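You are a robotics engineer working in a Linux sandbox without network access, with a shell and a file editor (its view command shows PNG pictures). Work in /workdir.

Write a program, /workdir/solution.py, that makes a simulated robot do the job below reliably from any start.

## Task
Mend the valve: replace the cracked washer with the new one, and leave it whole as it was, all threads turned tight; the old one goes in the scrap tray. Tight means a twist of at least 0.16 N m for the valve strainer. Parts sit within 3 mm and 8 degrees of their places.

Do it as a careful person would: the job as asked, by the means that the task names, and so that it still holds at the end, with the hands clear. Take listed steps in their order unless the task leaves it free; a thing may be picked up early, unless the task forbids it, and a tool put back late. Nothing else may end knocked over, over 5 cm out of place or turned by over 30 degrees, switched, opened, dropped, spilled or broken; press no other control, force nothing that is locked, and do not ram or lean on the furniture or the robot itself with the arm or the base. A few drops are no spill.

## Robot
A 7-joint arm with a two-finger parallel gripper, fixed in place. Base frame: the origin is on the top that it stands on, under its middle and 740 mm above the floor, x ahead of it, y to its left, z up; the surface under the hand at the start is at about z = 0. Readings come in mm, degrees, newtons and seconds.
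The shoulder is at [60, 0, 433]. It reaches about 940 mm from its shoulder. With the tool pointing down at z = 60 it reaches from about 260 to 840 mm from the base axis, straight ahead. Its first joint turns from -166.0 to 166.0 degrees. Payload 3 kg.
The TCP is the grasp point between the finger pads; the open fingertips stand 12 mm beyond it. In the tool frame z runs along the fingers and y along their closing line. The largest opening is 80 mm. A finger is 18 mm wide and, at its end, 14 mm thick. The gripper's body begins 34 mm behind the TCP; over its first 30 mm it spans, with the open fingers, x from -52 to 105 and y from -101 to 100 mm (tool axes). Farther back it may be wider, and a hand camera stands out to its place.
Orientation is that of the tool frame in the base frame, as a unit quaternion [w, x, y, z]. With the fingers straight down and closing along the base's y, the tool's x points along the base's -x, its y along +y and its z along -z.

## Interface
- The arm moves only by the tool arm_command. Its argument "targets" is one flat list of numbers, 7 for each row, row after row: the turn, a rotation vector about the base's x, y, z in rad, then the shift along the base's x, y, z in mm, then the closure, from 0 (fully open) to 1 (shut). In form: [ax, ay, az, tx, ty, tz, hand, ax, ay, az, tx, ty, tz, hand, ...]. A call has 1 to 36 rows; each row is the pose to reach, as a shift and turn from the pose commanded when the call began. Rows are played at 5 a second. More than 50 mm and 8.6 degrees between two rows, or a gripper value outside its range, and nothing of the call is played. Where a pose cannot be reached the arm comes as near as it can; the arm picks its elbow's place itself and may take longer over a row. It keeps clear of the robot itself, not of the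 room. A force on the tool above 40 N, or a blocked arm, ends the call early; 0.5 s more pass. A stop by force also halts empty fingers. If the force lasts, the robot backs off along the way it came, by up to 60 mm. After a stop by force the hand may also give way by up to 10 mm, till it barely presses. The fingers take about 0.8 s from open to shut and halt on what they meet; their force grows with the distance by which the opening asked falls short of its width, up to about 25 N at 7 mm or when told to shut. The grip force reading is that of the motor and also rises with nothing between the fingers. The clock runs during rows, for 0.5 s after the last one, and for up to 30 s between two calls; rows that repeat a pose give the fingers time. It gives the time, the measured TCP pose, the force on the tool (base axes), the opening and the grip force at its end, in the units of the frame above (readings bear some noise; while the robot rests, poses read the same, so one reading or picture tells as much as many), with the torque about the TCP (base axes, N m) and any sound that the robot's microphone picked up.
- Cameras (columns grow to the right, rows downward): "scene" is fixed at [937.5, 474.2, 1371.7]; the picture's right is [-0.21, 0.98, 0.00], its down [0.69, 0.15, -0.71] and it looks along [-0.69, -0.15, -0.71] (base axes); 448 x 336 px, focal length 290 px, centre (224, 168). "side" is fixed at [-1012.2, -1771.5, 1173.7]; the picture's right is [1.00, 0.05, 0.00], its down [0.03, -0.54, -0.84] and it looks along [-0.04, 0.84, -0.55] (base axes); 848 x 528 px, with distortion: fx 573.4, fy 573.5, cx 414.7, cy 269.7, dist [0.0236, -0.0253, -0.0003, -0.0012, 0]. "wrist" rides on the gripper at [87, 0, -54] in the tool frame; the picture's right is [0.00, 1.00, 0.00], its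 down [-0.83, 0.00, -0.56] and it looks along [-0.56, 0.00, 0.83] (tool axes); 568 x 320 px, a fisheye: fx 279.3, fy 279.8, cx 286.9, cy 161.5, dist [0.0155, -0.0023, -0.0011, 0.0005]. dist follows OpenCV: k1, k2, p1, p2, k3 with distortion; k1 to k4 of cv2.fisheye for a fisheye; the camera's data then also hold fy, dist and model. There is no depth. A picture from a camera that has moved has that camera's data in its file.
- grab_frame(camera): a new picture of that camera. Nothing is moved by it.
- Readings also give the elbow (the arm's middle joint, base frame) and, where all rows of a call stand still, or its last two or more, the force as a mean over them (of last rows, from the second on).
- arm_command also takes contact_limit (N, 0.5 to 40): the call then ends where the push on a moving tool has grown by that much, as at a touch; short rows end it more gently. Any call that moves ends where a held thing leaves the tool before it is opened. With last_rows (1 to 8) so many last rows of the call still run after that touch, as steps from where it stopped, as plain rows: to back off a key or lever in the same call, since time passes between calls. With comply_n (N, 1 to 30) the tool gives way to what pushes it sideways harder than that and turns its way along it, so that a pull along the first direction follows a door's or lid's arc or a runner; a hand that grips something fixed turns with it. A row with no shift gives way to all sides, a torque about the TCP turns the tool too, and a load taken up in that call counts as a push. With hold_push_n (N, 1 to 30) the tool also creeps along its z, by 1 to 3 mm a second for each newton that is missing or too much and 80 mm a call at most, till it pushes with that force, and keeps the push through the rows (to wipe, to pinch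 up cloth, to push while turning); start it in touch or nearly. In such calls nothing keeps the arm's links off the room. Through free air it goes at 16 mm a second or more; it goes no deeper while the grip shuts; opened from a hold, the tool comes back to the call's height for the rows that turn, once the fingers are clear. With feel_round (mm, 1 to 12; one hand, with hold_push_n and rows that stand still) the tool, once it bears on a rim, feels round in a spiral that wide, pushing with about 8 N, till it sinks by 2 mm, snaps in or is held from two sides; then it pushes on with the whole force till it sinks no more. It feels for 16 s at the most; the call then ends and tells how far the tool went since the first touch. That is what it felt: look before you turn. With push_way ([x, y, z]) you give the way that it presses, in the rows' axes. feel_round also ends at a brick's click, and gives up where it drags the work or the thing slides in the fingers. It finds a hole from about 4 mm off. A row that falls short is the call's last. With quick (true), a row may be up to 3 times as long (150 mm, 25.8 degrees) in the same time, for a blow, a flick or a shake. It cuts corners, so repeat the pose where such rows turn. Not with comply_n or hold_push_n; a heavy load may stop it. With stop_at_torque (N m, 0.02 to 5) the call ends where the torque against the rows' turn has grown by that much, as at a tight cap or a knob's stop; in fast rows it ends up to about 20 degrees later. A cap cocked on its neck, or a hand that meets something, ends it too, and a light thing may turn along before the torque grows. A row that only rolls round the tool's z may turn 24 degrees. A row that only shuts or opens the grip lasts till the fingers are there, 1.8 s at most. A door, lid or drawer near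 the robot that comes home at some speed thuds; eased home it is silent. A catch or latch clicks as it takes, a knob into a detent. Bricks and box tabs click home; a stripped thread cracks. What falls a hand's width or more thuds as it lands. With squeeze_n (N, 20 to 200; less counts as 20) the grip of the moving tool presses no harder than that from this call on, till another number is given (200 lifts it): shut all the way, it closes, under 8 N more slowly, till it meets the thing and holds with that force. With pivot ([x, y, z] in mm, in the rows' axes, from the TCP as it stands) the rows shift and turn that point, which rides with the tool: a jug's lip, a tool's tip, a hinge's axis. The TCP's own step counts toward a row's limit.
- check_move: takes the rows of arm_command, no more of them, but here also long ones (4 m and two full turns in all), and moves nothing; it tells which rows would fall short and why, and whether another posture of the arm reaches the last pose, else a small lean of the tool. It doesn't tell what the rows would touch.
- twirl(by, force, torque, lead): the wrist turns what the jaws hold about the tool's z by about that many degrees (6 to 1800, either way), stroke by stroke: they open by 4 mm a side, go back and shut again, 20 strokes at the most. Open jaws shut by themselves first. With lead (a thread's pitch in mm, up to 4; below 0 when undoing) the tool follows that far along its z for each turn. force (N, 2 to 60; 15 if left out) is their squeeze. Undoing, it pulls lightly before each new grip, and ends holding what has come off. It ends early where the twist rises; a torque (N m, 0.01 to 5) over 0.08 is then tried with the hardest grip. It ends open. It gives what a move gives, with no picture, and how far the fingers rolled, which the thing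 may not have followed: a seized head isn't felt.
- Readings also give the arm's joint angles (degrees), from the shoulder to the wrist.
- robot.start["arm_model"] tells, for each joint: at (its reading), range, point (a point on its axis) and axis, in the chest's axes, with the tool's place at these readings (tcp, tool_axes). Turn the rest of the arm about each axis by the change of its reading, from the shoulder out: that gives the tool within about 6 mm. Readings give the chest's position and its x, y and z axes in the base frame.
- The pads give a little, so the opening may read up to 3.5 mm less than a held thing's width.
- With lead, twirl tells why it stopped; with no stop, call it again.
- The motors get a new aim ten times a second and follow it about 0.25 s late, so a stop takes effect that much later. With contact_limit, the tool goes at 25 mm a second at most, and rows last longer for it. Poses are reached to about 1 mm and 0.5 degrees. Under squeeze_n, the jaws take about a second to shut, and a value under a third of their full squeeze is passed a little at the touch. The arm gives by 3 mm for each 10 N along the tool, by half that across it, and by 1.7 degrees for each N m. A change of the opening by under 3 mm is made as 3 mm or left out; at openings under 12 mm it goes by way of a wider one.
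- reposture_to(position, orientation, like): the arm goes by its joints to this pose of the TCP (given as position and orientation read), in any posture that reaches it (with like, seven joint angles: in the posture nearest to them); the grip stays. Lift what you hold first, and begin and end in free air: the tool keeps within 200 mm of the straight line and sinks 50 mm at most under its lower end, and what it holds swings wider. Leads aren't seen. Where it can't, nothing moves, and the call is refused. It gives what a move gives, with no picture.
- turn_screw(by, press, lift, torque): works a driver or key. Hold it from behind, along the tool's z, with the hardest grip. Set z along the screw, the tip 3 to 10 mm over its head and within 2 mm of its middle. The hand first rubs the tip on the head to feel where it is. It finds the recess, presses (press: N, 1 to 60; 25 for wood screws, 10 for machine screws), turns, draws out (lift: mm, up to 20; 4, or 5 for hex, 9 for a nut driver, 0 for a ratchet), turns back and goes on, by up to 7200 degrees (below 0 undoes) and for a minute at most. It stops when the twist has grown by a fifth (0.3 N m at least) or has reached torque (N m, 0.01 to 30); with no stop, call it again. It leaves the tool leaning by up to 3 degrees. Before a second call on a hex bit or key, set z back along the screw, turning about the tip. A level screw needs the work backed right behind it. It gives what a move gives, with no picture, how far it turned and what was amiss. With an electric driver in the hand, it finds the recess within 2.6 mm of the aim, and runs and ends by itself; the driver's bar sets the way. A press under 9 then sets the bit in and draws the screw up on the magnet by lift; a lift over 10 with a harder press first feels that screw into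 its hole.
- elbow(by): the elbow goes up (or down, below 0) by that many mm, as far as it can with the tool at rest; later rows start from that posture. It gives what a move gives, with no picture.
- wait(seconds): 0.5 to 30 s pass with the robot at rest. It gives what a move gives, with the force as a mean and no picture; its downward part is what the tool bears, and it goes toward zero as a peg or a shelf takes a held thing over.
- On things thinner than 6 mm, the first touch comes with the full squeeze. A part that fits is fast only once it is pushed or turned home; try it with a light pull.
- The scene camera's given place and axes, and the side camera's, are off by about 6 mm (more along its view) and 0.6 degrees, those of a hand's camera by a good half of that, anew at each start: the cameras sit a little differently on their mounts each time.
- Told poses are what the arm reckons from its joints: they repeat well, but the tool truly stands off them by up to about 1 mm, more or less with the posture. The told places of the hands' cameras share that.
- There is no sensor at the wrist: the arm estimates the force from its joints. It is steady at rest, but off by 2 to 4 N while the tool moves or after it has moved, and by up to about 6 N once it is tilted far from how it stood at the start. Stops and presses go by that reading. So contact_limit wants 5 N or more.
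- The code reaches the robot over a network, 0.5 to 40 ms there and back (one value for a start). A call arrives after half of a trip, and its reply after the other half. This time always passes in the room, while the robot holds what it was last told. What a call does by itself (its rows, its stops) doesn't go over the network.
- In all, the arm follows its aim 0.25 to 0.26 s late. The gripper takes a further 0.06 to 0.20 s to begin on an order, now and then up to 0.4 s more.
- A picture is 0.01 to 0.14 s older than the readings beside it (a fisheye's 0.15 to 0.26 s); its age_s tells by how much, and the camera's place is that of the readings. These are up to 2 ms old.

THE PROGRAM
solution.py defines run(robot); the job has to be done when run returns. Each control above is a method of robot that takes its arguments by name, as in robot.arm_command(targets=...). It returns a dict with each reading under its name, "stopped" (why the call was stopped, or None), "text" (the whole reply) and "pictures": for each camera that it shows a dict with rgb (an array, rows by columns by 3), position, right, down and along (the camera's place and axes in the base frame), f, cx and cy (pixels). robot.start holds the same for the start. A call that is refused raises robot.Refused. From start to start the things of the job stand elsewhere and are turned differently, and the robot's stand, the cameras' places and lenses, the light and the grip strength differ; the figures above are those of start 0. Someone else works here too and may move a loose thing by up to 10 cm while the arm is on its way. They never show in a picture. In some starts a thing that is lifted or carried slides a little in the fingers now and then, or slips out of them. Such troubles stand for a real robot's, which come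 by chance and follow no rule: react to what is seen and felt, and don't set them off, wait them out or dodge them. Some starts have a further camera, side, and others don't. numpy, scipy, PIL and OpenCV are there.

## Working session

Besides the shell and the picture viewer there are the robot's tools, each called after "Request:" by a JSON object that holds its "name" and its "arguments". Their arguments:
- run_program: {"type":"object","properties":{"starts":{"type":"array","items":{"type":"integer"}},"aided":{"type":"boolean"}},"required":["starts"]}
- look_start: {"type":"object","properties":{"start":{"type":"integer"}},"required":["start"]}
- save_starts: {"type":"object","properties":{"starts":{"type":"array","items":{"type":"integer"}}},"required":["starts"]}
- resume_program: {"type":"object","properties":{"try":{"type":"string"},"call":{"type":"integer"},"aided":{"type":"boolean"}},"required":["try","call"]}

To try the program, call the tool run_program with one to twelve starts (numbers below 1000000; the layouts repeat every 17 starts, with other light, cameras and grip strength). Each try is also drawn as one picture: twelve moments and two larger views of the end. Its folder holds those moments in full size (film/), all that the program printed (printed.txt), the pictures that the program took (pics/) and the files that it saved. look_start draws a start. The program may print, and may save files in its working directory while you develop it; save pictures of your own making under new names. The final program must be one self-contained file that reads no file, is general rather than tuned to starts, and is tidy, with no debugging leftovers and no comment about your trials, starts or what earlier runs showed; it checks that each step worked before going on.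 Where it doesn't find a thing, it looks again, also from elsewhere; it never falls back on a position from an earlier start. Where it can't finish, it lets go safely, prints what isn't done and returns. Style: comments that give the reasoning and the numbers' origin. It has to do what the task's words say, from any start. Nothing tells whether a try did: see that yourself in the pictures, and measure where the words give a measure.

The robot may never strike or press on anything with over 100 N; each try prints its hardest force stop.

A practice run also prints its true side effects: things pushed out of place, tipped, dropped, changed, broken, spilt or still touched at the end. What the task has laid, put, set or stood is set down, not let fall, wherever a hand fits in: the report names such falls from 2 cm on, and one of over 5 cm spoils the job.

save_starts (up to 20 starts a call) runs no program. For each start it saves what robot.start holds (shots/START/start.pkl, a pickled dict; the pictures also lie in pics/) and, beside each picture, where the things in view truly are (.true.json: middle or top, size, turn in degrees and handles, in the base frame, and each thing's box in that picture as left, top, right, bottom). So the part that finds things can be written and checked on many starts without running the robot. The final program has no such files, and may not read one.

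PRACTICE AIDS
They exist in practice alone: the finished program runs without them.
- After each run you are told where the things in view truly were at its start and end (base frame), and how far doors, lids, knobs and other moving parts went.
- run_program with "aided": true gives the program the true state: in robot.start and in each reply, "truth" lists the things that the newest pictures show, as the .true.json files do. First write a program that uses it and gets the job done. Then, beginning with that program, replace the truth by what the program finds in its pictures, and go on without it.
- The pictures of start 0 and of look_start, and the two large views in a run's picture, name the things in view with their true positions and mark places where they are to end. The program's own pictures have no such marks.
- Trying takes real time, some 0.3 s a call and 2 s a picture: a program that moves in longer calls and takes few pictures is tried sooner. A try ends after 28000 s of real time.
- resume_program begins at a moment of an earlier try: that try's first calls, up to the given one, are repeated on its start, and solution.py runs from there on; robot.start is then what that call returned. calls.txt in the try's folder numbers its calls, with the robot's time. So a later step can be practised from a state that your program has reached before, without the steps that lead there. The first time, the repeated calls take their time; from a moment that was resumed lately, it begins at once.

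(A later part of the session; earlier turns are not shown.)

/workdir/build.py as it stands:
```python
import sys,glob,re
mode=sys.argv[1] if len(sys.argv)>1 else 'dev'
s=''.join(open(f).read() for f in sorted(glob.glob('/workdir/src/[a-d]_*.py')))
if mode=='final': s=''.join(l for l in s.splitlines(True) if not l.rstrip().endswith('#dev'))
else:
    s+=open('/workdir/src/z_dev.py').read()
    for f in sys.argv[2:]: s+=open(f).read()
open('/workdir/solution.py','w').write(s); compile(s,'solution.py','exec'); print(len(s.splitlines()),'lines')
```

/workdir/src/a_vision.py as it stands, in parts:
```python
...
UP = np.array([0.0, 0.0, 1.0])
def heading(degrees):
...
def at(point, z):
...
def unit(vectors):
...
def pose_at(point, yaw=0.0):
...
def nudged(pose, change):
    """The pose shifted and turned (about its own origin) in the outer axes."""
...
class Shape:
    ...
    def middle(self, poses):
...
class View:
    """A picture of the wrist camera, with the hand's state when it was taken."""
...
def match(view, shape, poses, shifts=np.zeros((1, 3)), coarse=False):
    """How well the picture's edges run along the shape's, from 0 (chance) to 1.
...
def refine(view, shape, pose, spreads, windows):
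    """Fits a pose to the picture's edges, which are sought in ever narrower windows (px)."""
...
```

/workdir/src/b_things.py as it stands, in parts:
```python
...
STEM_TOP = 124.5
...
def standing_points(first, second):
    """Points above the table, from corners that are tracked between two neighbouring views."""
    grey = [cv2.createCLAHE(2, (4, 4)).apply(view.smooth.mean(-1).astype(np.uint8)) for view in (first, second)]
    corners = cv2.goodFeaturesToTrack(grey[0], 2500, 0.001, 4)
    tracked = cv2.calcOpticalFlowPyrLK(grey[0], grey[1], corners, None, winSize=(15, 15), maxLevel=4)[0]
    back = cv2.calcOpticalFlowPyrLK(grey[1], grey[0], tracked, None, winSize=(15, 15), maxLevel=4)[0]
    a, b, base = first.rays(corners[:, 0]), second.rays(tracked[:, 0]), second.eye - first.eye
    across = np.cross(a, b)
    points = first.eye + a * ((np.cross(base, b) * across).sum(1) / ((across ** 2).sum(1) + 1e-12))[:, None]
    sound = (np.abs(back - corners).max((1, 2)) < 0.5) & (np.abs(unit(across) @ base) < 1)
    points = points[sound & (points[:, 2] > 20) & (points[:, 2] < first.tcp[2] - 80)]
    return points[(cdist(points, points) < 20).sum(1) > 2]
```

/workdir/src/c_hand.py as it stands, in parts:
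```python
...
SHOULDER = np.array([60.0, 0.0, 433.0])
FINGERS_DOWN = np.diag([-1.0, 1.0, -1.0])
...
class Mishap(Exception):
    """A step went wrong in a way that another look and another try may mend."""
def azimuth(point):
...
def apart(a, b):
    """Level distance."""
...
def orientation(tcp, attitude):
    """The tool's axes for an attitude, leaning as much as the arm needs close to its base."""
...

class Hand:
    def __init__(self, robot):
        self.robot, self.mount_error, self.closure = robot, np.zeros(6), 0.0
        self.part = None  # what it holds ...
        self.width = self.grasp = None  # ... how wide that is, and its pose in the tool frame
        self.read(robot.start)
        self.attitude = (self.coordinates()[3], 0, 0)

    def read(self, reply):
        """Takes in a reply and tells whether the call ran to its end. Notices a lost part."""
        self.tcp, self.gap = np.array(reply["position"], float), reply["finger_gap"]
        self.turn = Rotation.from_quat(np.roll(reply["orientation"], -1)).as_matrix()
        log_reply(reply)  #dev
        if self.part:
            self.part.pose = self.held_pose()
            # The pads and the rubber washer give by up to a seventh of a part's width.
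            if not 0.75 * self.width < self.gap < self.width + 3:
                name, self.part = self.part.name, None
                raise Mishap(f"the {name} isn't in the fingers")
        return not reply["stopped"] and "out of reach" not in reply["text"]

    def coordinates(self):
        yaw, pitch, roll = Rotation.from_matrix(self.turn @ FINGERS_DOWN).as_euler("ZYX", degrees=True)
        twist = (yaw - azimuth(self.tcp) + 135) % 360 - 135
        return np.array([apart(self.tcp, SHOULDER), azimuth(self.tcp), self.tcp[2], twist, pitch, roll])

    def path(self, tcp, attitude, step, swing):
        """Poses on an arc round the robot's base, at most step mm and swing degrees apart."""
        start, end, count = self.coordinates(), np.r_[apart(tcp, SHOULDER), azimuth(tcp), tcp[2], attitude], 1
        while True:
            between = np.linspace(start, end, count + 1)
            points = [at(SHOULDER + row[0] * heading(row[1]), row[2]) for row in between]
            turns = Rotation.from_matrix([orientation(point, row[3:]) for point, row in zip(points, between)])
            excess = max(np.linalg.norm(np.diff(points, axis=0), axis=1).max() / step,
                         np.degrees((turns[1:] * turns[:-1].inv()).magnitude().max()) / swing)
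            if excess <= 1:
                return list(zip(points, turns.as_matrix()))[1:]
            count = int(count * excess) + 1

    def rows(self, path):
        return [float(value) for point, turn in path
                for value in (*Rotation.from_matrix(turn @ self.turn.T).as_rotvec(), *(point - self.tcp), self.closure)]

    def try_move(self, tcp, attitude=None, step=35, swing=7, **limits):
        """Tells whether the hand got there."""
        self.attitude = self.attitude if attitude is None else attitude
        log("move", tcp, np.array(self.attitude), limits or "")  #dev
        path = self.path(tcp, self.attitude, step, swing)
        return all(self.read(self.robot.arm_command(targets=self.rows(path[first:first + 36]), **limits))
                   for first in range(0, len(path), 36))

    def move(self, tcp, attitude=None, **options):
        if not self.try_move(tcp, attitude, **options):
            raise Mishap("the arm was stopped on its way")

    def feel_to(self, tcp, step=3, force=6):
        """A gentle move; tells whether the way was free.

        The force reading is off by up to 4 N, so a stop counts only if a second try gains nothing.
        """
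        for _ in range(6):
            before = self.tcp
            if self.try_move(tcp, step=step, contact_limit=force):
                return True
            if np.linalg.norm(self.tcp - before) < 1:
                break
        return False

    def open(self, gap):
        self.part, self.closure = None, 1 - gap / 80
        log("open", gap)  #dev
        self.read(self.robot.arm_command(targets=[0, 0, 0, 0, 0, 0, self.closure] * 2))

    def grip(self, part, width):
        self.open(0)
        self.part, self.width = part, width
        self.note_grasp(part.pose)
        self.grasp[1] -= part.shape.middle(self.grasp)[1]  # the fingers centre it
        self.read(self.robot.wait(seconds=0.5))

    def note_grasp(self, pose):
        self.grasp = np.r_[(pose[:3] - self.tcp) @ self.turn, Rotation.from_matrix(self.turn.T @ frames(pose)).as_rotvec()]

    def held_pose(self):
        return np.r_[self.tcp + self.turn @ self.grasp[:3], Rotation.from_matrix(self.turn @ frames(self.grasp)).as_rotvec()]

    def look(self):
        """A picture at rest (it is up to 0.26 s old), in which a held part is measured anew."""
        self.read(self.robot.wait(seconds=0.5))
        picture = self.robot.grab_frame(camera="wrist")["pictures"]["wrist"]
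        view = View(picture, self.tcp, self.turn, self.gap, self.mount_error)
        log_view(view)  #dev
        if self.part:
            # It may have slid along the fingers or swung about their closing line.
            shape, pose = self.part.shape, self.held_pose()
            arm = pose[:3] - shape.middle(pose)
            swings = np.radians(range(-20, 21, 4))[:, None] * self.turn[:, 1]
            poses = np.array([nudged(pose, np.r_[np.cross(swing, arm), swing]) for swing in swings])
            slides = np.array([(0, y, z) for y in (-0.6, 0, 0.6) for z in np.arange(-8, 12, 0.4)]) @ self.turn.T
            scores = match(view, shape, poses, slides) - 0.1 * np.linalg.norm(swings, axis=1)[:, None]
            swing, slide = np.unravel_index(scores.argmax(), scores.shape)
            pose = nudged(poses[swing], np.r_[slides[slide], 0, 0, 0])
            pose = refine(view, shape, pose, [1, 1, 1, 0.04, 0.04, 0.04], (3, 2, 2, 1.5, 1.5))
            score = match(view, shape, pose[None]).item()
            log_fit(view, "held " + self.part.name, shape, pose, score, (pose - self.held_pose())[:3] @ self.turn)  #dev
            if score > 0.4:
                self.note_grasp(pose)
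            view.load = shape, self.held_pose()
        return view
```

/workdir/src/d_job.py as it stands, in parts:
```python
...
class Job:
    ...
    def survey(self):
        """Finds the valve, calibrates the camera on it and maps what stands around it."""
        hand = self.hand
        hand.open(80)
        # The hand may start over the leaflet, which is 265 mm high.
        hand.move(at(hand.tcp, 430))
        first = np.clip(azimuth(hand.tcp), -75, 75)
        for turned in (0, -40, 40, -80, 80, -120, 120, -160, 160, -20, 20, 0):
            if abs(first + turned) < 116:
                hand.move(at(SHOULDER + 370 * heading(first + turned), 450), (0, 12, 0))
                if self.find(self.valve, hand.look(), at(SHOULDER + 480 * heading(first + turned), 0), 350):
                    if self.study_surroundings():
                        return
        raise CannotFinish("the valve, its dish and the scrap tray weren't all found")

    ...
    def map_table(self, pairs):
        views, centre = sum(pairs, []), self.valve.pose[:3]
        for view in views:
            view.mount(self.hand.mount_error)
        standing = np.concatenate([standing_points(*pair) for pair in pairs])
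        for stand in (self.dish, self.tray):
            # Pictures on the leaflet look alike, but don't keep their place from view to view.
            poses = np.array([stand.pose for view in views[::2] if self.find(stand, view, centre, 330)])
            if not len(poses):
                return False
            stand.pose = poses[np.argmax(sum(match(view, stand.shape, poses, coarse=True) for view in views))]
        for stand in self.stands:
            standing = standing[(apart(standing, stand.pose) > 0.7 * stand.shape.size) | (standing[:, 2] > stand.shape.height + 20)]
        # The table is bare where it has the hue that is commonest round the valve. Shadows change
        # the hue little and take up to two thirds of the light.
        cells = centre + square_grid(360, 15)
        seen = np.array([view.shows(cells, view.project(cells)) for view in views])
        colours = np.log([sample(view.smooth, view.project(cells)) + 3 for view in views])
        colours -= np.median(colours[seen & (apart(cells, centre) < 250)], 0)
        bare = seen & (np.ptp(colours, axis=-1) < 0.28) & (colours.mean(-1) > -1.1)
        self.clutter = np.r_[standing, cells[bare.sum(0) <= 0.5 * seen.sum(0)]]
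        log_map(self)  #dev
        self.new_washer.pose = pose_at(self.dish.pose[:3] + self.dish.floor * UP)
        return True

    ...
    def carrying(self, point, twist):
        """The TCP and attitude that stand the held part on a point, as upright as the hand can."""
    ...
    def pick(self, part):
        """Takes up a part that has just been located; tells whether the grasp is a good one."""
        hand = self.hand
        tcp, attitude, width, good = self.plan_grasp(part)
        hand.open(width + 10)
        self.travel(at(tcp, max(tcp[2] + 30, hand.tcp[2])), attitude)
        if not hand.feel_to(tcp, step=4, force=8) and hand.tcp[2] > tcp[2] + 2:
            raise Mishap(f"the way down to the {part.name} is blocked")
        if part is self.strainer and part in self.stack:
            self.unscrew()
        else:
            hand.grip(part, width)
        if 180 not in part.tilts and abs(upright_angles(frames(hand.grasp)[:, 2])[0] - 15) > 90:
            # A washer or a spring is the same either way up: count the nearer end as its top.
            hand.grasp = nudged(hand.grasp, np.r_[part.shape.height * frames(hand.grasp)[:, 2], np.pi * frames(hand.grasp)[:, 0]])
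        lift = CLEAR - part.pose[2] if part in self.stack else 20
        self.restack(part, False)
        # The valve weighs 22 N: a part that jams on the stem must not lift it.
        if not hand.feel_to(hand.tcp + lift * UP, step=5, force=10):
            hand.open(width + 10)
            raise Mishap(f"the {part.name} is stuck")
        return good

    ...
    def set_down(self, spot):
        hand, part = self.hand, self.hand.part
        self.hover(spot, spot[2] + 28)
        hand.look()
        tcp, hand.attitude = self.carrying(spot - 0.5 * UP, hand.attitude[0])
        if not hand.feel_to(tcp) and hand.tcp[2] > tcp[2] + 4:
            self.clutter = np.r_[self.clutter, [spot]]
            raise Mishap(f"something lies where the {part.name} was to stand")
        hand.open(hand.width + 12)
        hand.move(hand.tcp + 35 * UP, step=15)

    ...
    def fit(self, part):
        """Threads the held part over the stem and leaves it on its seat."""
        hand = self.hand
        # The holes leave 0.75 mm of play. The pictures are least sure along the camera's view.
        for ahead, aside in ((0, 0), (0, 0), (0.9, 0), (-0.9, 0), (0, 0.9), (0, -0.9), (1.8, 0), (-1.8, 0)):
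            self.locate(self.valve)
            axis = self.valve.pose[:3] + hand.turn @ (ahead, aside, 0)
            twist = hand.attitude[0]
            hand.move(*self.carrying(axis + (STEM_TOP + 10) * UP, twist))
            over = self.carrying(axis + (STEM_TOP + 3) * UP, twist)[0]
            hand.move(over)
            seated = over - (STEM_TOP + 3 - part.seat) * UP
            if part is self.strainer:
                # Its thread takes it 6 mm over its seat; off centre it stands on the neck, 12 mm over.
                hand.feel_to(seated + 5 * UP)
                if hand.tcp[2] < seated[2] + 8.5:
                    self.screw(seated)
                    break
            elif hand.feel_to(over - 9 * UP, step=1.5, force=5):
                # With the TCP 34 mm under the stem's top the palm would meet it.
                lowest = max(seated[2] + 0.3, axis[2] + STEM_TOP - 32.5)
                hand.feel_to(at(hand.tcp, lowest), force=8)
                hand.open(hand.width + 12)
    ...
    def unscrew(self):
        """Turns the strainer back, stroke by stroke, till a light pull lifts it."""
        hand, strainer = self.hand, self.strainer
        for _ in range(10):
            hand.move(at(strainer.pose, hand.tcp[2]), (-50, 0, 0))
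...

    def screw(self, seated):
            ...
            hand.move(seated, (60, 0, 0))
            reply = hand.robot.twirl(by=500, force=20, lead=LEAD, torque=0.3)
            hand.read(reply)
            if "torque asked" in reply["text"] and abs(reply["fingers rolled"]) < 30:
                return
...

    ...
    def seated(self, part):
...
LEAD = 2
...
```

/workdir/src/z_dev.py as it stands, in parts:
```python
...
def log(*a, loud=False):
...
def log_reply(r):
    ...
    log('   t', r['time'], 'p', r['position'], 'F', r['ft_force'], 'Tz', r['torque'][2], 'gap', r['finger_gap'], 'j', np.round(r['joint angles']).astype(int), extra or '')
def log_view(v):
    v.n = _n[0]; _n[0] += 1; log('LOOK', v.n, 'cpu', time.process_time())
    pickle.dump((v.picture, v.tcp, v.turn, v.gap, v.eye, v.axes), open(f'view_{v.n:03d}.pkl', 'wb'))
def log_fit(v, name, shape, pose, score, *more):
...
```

View /workdir/v/m.png

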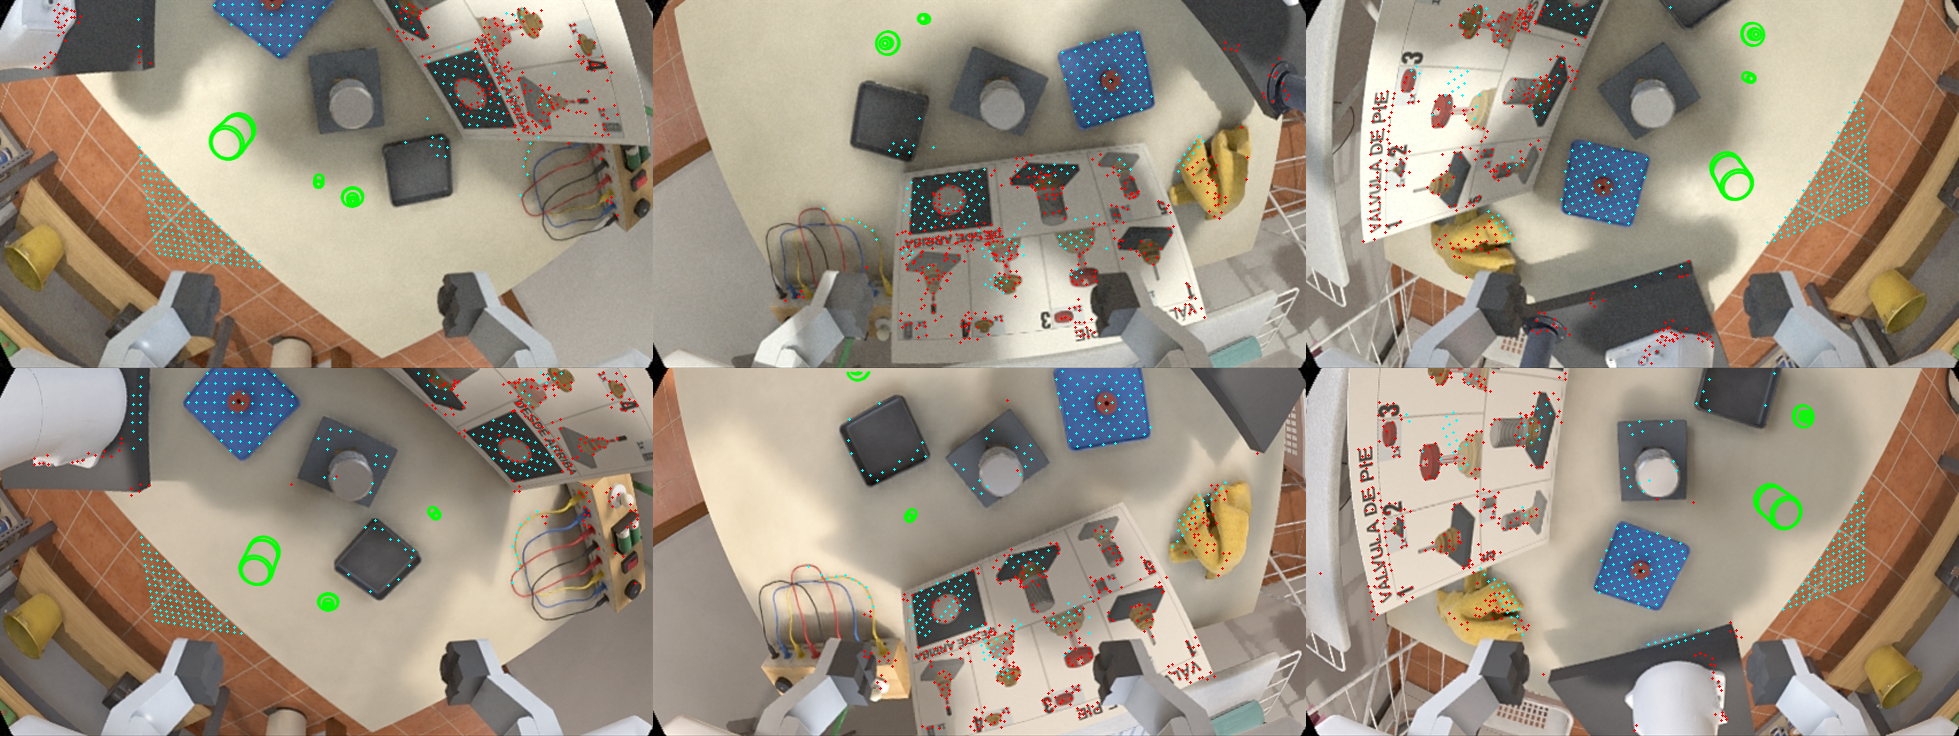

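```bash
cd /workdir && python - <<'E'
def sub(f,*pairs):
    s=open(f).read()
    for a,b in zip(pairs[::2],pairs[1::2]):
        assert s.count(a)==1,(f,a,s.count(a)); s=s.replace(a,b)
    open(f,'w').write(s)
open('ed.py','w').write('''def sub(f,*pairs):
    f='/workdir/src/'+f; s=open(f).read()
    for a,b in zip(pairs[::2],pairs[1::2]):
        assert s.count(a)==1,(f,a,s.count(a)); s=s.replace(a,b)
    open(f,'w').write(s)
def between(f,a,b,new):
    f='/workdir/src/'+f; s=open(f).read(); i=s.index(a); j=s.index(b,i+1) if b else len(s); open(f,'w').write(s[:i]+new+s[j:])
''')
from ed import *
sub('b_things.py','''    points = points[sound & (points[:, 2] > 20) & (points[:, 2] < first.tcp[2] - 80)]
    return points[(cdist(points, points) < 20).sum(1) > 2]''','''    return points[sound & (points[:, 2] > 20) & (points[:, 2] < first.tcp[2] - 80)]''')
sub('d_job.py','''        # The table is bare where''','''        standing = standing[(cdist(standing, standing) < 20).sum(1) > 3]  # lone points are mistracked
        # The table is bare where''')
between('c_hand.py','class Hand:','    def note_grasp','''class Hand:
    def __init__(self, robot):
        self.robot, self.mount_error, self.closure = robot, np.zeros(6), 0.0
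        self.part = None  # what it holds ...
        self.width = self.grasp = None  # ... how wide that is, and its pose in the tool frame
        self.read(robot.start)
        # Rows count from the commanded pose, which the readings miss by up to a millimetre.
        self.aim, self.aimed_turn = self.tcp, self.turn
        self.attitude = (self.coordinates()[3], 0, 0)

    def read(self, reply):
        self.tcp, self.gap = np.array(reply["position"], float), reply["finger_gap"]
        self.turn = Rotation.from_quat(np.roll(reply["orientation"], -1)).as_matrix()
        log_reply(reply)  #dev
        return reply

    def check_grip(self):
        if self.part:
            self.part.pose = self.held_pose()
            # The pads and the rubber washer give by up to a seventh of a part's width.
            if not 0.75 * self.width < self.gap < self.width + 3:
                name, self.part = self.part.name, None
                raise Mishap(f"the {name} isn't in the fingers")

    def coordinates(self):
        yaw, pitch, roll = Rotation.from_matrix(self.aimed_turn @ FINGERS_DOWN).as_euler("ZYX", degrees=True)
        twist = (yaw - azimuth(self.aim) + 135) % 360 - 135
        return np.array([apart(self.aim, SHOULDER), azimuth(self.aim), self.aim[2], twist, pitch, roll])

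    def path(self, tcp, attitude, step, swing):
        """Poses on an arc round the robot's base, at most step mm and swing degrees apart."""
        start, end, count = self.coordinates(), np.r_[apart(tcp, SHOULDER), azimuth(tcp), tcp[2], attitude], 1
        while True:
            between = np.linspace(start, end, count + 1)
            points = [at(SHOULDER + row[0] * heading(row[1]), row[2]) for row in between]
            turns = Rotation.from_matrix([orientation(point, row[3:]) for point, row in zip(points, between)])
            excess = max(np.linalg.norm(np.diff(points, axis=0), axis=1).max() / step,
                         np.degrees((turns[1:] * turns[:-1].inv()).magnitude().max()) / swing)
            if excess <= 1:
                return list(zip(points, turns.as_matrix()))[1:]
            count = int(count * excess) + 1

    def play(self, path, **limits):
        """One call along the poses; tells whether it ran to its end."""
        rows = [(*Rotation.from_matrix(turn @ self.aimed_turn.T).as_rotvec(), *(point - self.aim), self.closure)
                for point, turn in path]
        reply = self.read(self.robot.arm_command(targets=np.ravel(rows).tolist(), **limits))
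        arrived = not reply["stopped"] and "out of reach" not in reply["text"]
        if arrived:
            self.aim, self.aimed_turn = path[-1]
        elif "row's line" in reply["text"]:
            way = unit(path[-1][0] - self.aim)
            self.aim = self.aim + way * ((self.tcp - self.aim) @ way)
            self.aimed_turn = min(path, key=lambda pose: np.linalg.norm(pose[0] - self.tcp))[1]
        else:
            self.aim, self.aimed_turn = self.tcp, self.turn
        self.check_grip()
        return arrived

    def try_move(self, tcp, attitude=None, step=35, swing=7, **limits):
        self.attitude = self.attitude if attitude is None else attitude
        log("move", tcp, np.array(self.attitude), limits or "")  #dev
        path = self.path(tcp, self.attitude, step, swing)
        return all(self.play(path[first:first + 36], **limits) for first in range(0, len(path), 36))

    def move(self, tcp, attitude=None, **options):
        if not self.try_move(tcp, attitude, **options):
            raise Mishap("the arm was stopped on its way")

    def feel_to(self, z, step=3, force=6):
        """A gentle move straight up or down; tells whether the way was free.

        The force reading is off by up to 4 N, so a stop counts only if a second try gains nothing.
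        """
        for _ in range(6):
            before = self.tcp
            if self.try_move(at(self.aim, z), step=step, contact_limit=force):
                return True
            if abs(self.tcp[2] - before[2]) < 1:
                break
        return False

    def open(self, gap):
        self.part, self.closure = None, 1 - gap / 80
        log("open", gap)  #dev
        self.play([(self.aim, self.aimed_turn)] * 2)

    def grip(self, part, width):
        self.open(0)
        self.part, self.width = part, width
        self.note_grasp(part.pose)
        self.grasp[1] -= part.shape.middle(self.grasp)[1]  # the fingers centre it
        self.check_grip()

    def twirl(self, **settings):
        reply = self.read(self.robot.twirl(**settings))
        self.aim, self.aimed_turn = self.tcp, self.turn
        return reply

''')
between('c_hand.py','    def look(self)',None,'''    def look(self):
        """A picture at rest (it is up to 0.26 s old), in which a held part is measured anew."""
        self.read(self.robot.wait(seconds=0.5))
        self.check_grip()
        # After stops the commanded pose is only reckoned; readings in free air pull it right again.
        drift = self.tcp - self.aim
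        self.aim = self.aim + drift * (0.2 if np.linalg.norm(drift) < 1.3 else 1)
        picture = self.robot.grab_frame(camera="wrist")["pictures"]["wrist"]
        view = View(picture, self.tcp, self.turn, self.gap, self.mount_error)
        log_view(view, drift)  #dev
        if self.part:
            self.measure_grasp(view)
            view.load = self.part.shape, self.held_pose()
        return view

    def measure_grasp(self, view):
        """The part may have slid between the pads or swung about their closing line."""
        shape, pose = self.part.shape, self.held_pose()
        arm = pose[:3] - shape.middle(pose)
        changes = np.array(list(product(range(-24, 25, 3), (-3, -1.5, 0, 1.5, 3))))
        swings = np.radians(changes[:, :1]) * self.turn[:, 1]
        shifts = np.cross(swings, arm) + changes[:, 1:] * self.turn[:, 0]
        poses = np.array([nudged(pose, change) for change in np.c_[shifts, swings]])
        slides = np.array(list(product([0], (-0.5, 0, 0.5), np.arange(-8, 12, 0.4))))
        # Of poses that look alike, the least change is the likeliest.
        scores = match(view, shape, poses, slides @ self.turn.T)
        scores -= (np.abs(changes) @ (0.012, 0.015))[:, None] + 0.01 * np.abs(slides[:, 2])
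        change, slide = np.unravel_index(scores.argmax(), scores.shape)
        pose = nudged(poses[change], pose_at(self.turn @ slides[slide]))
        pose = refine(view, shape, pose, [1, 1, 1, 0.02, 0.02, 0.02], (3, 2, 2, 1.5, 1.5))
        score = match(view, shape, pose[None]).item()
        log_fit(view, "held " + self.part.name, shape, pose, score, (pose - self.held_pose())[:3] @ self.turn, changes[change])  #dev
        if score > 0.4:
            self.note_grasp(pose)
''')
s=open('src/d_job.py').read()
s=s.replace("hand.tcp","hand.aim")
open('src/d_job.py','w').write(s)
sub('d_job.py',"hand.feel_to(tcp, step=4","hand.feel_to(tcp[2], step=4","hand.feel_to(hand.aim + lift * UP,","hand.feel_to(hand.aim[2] + lift,",
'''        tcp, hand.attitude = self.carrying(spot - 0.5 * UP, hand.attitude[0])
        if not hand.feel_to(tcp) and''','''        hand.move(*self.carrying(spot + 15 * UP, hand.attitude[0]))
        tcp, _ = self.carrying(spot - 0.5 * UP, hand.attitude[0])
        if not hand.feel_to(tcp[2]) and''',
"hand.feel_to(seated + 5 * UP)","hand.feel_to(seated[2] + 5)","hand.feel_to(over - 9 * UP,","hand.feel_to(over[2] - 9,","hand.feel_to(at(hand.aim, lowest),","hand.feel_to(lowest,","hand.feel_to(at(hand.aim, over[2] + 5),","hand.feel_to(over[2] + 5,",
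'''            reply = hand.robot.twirl(by=500, force=20, lead=LEAD, torque=0.3)
            hand.read(reply)
''','''            reply = hand.twirl(by=500, force=20, lead=LEAD, torque=0.3)
''',
"hand.move(at(strainer.pose, hand.aim[2]), (-50, 0, 0))","hand.move(at(axis, hand.aim[2]), (-50, 0, 0), swing=20)",
'''        hand, strainer = self.hand, self.strainer
        for _ in range(10):''','''        hand, strainer, axis = self.hand, self.strainer, self.hand.aim
        for _ in range(10):''',
"hand.move(at(seated, hand.aim[2]), (130, 0, 0))","hand.move(at(seated, hand.aim[2]), (130, 0, 0), swing=20)",
'''            hand.move(*self.carrying(axis + (STEM_TOP + 10) * UP, twist))
            over = self.carrying(axis + (STEM_TOP + 3) * UP, twist)[0]
            hand.move(over)
''','''            over, attitude = self.carrying(axis + (STEM_TOP + 3) * UP, twist)
            hand.move(over, attitude, step=5)
''')
sub('z_dev.py',"def log_view(v):","def log_view(v, drift):","'cpu', time.process_time())","'cpu', time.process_time(), 'drift', drift)")
E
python build.py dev
cat > sl.sh <<'E'
grep -E "^(FIT|=====|plan|MISS|MISHAP|STOP|calib)" runs/$1/log.txt | awk '{k=$1 $2 $3 $4; if ($1=="FIT") k=$1 $2 $3; if (k!=p) print; p=k}' | cut -c1-150
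E
```

```text
1036 lines
```

Request:
{"name": "run_program", "arguments": {"starts": [2,3,4,5]}}

```text
start 2: the program ran to its end; ended at 511 s after 305 calls; force stops 0; side effects: none; picture: runs/013_start2/film.png
truly, at the start (base frame, mm): foot valve middle [242.0, 483.0, 63.0], turned -106.0 degrees; new washer middle [142.0, 646.0, 9.0], turned 178.0 degrees; valve strainer middle [242.0, 483.0, 95.0], turned -106.0 degrees; scrap tray inside top [168.0, 320.0, 4.0], turned -83.0 degrees; yellow banana plug middle [500.0, 208.0, 45.0], turned -90.0 degrees; foot valve leaflet middle [437.0, 503.0, 133.0], turned -87.0 degrees; blue banana plug middle [500.0, 167.0, 45.0], turned -90.0 degrees; red banana plug middle [500.0, 126.0, 45.0], turned -90.0 degrees; black banana plug middle [500.0, 85.0, 45.0], turned -90.0 degrees; homework circuit board middle [560.0, 65.0, 62.0], turned -90.0 degrees; yellow test lead middle [397.0, 106.0, 13.0]; red banana plug middle [500.0, 44.0, 45.0], turned -90.0 degrees; red test lead middle [391.0, 85.0, 18.0]; blue test lead middle [397.0, 65.0, 14.0]
truly, at the end (base frame, mm): foot valve middle [241.0, 483.0, 63.0], turned -109.0 degrees; new washer middle [241.0, 482.0, 80.0], turned 173.0 degrees; valve strainer middle [241.0, 483.0, 95.0], turned -59.0 degrees; cracked washer middle [168.0, 318.0, 9.0], turned -84.0 degrees; scrap tray inside top [168.0, 320.0, 4.0], turned -83.0 degrees; foot valve leaflet middle [437.0, 503.0, 133.0], turned -87.0 degrees; scrap tray middle [168.0, 320.0, 13.0], turned -83.0 degrees; valve parts dish middle [142.0, 646.0, 5.0], turned -92.0 degrees
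truly, parts that move: pink sewing box lid turns from 90 (shut) to 0 (open) degrees: 0 at the start, 0 to 0 on the way, 0 at the end; pink sewing box left lid wing turns from 90 (shut) to 0 (open) degrees: 0 at the start, 0 to 0 on the way, 0 at the end; pink sewing box right lid wing turns from 90 (shut) to 0 (open) degrees: 0 at the start, 0 to 0 on the way, 0 at the end
257.7 MISS new washer
265.2 MISS new washer
273.0 MISS new washer
280.4 MISS new washer
288.0 MISS new washer
295.7 MISS new washer
303.5 MISS new washer
The valve is mended.

start 3: the program ran to its end; ended at 495 s after 329 calls; force stops 0; side effects: none; picture: runs/013_start3/film.png
truly, at the start (base frame, mm): foot valve middle [453.0, 155.0, 63.0], turned -150.0 degrees; new washer middle [594.0, 257.0, 9.0], turned 134.0 degrees; valve strainer middle [453.0, 155.0, 95.0], turned -150.0 degrees; scrap tray inside top [351.0, -28.0, 4.0], turned -145.0 degrees; valve parts dish middle [594.0, 257.0, 5.0], turned -136.0 degrees
truly, at the end (base frame, mm): foot valve middle [453.0, 155.0, 63.0], turned -150.0 degrees; new washer middle [453.0, 154.0, 81.0], turned 128.0 degrees; valve spring middle [534.0, 400.0, 6.0], turned -22.0 degrees; valve strainer middle [363.0, 305.0, 37.0], turned -76.0 degrees; scrap tray inside top [351.0, -28.0, 4.0], turned -144.0 degrees; valve parts dish middle [594.0, 257.0, 5.0], turned -136.0 degrees; yellow fish t-shirt middle [886.0, 284.0, 32.0], its own corners (two of the hem, then the upper outer ends) [[868.0, 291.0, 21.0], [878.0, 272.0, 1.0], [943.0, 313.0, 1.0], [829.0, 193.0, 8.0]], the middle of its top edge [928.0, 237.0, 1.0], 19% lying open
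truly, parts that move: pink sewing box left lid wing turns from 90 (shut) to 0 (open) degrees: 0 at the start, 0 to 0 on the way, 0 at the end; pink sewing box lid turns from 90 (shut) to 0 (open) degrees: 0 at the start, 0 to 0 on the way, 0 at the end; pink sewing box right lid wing turns from 90 (shut) to 0 (open) degrees: 0 at the start, 0 to 0 on the way, 0 at the end; pink sewing box lid flap turns from 90 (shut) to 0 (open) degrees: 0 at the start, 0 to 0 on the way, 0 at the end
Trying again: the spring isn't in the fingers.
277.3 MISS new washer
284.6 MISS new washer
292.3 MISS new washer
300.0 MISS new washer
307.8 MISS new washer
315.3 MISS new washer
322.9 MISS new washer
Trying again: the spring isn't in the fingers.
Trying again: the spring isn't in the fingers.
Trying again: the spring isn't in the fingers.
Trying again: the spring isn't in the fingers.
Trying again: the arm was stopped on its way.
Trying again: the arm was stopped on its way.
Trying again: the arm was stopped on its way.
Trying again: the arm was stopped on its way.
Trying again: the arm was stopped on its way.
Trying again: the arm was stopped on its way.
Stopped: the spring didn't get to its place. Not done: refit the spring, screw the strainer tight.

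start 4: the program ran to its end; ended at 519 s after 290 calls; force stops 0; side effects: none; picture: runs/013_start4/film.png
truly, at the start (base frame, mm): foot valve middle [481.0, 181.0, 63.0], turned -30.0 degrees; new washer middle [294.0, 235.0, 9.0], turned -112.0 degrees; valve strainer middle [481.0, 181.0, 95.0], turned -30.0 degrees; scrap tray inside top [650.0, 266.0, 4.0], turned -22.0 degrees; foot valve leaflet middle [472.0, 479.0, 133.0], turned 2.0 degrees; valve parts dish middle [294.0, 235.0, 5.0], turned -22.0 degrees; scrap tray middle [650.0, 266.0, 13.0], turned -22.0 degrees
truly, at the end (base frame, mm): foot valve middle [481.0, 181.0, 63.0], turned -30.0 degrees; new washer middle [480.0, 181.0, 80.0], turned -136.0 degrees; valve strainer middle [481.0, 181.0, 95.0], turned 24.0 degrees; cracked washer middle [651.0, 268.0, 9.0], turned -21.0 degrees; scrap tray inside top [650.0, 266.0, 4.0], turned -22.0 degrees; scrap tray middle [650.0, 266.0, 13.0], turned -22.0 degrees; valve parts dish middle [294.0, 235.0, 5.0], turned -22.0 degrees; foot valve leaflet middle [472.0, 479.0, 133.0], turned 2.0 degrees
truly, parts that move: pink sewing box left front ear turns from 90 (shut) to 0 (open) degrees: -0 at the start, -0 to -0 on the way, -0 at the end; pink sewing box left side turns from 90 (shut) to 0 (open) degrees: 0 at the start, 0 to 0 on the way, 0 at the end; pink sewing box left back ear turns from 90 (shut) to 0 (open) degrees: 0 at the start, 0 to 0 on the way, 0 at the end; pink sewing box left lid wing turns from 90 (shut) to 0 (open) degrees: 0 at the start, 0 to 0 on the way, 0 at the end
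Trying again: the poppet isn't in the fingers.
Trying again: the poppet isn't in the fingers.
Trying again: the poppet isn't in the fingers.
The valve is mended.

start 5: the program ran to its end; ended at 445 s after 255 calls; force stops 0; side effects: none; picture: runs/013_start5/film.png
truly, at the start (base frame, mm): foot valve middle [481.0, 214.0, 63.0], turned 18.0 degrees; new washer middle [293.0, 200.0, 9.0], turned -113.0 degrees; valve strainer middle [481.0, 214.0, 95.0], turned 18.0 degrees; scrap tray inside top [647.0, 206.0, 4.0], turned -7.0 degrees
truly, at the end (base frame, mm): foot valve middle [480.0, 214.0, 63.0], turned 14.0 degrees; new washer middle [479.0, 213.0, 80.0], turned -130.0 degrees; valve strainer middle [480.0, 214.0, 95.0], turned 68.0 degrees; cracked washer middle [647.0, 207.0, 9.0], turned 10.0 degrees; scrap tray inside top [647.0, 206.0, 4.0], turned -7.0 degrees; foot valve leaflet middle [472.0, 473.0, 133.0], turned -11.0 degrees; scrap tray middle [647.0, 206.0, 13.0], turned -7.0 degrees; valve parts dish middle [293.0, 200.0, 5.0], turned -23.0 degrees
truly, parts that move: pink sewing box inner wall turns from 90 (shut) to 0 (open) degrees: 0 at the start, 0 to 0 on the way, 0 at the end; pink sewing box wall top turns from 90 (shut) to 0 (open) degrees: -0 at the start, -0 to -0 on the way, -0 at the end; pink sewing box front wall turns from 90 (shut) to 0 (open) degrees: -0 at the start, -0 to -0 on the way, -0 at the end; pink sewing box left front ear turns from 90 (shut) to 0 (open) degrees: -0 at the start, -0 to -0 on the way, -0 at the end; pink sewing box left side turns from 90 (shut) to 0 (open) degrees: 0 at the start, 0 to 0 on the way, 0 at the end; pink sewing box left back ear turns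 from 90 (shut) to 0 (open) degrees: 0 at the start, 0 to 0 on the way, 0 at the end; pink sewing box back wall turns from 90 (shut) to 0 (open) degrees: -0 at the start, -0 to -0 on the way, -0 at the end
The valve is mended.
```

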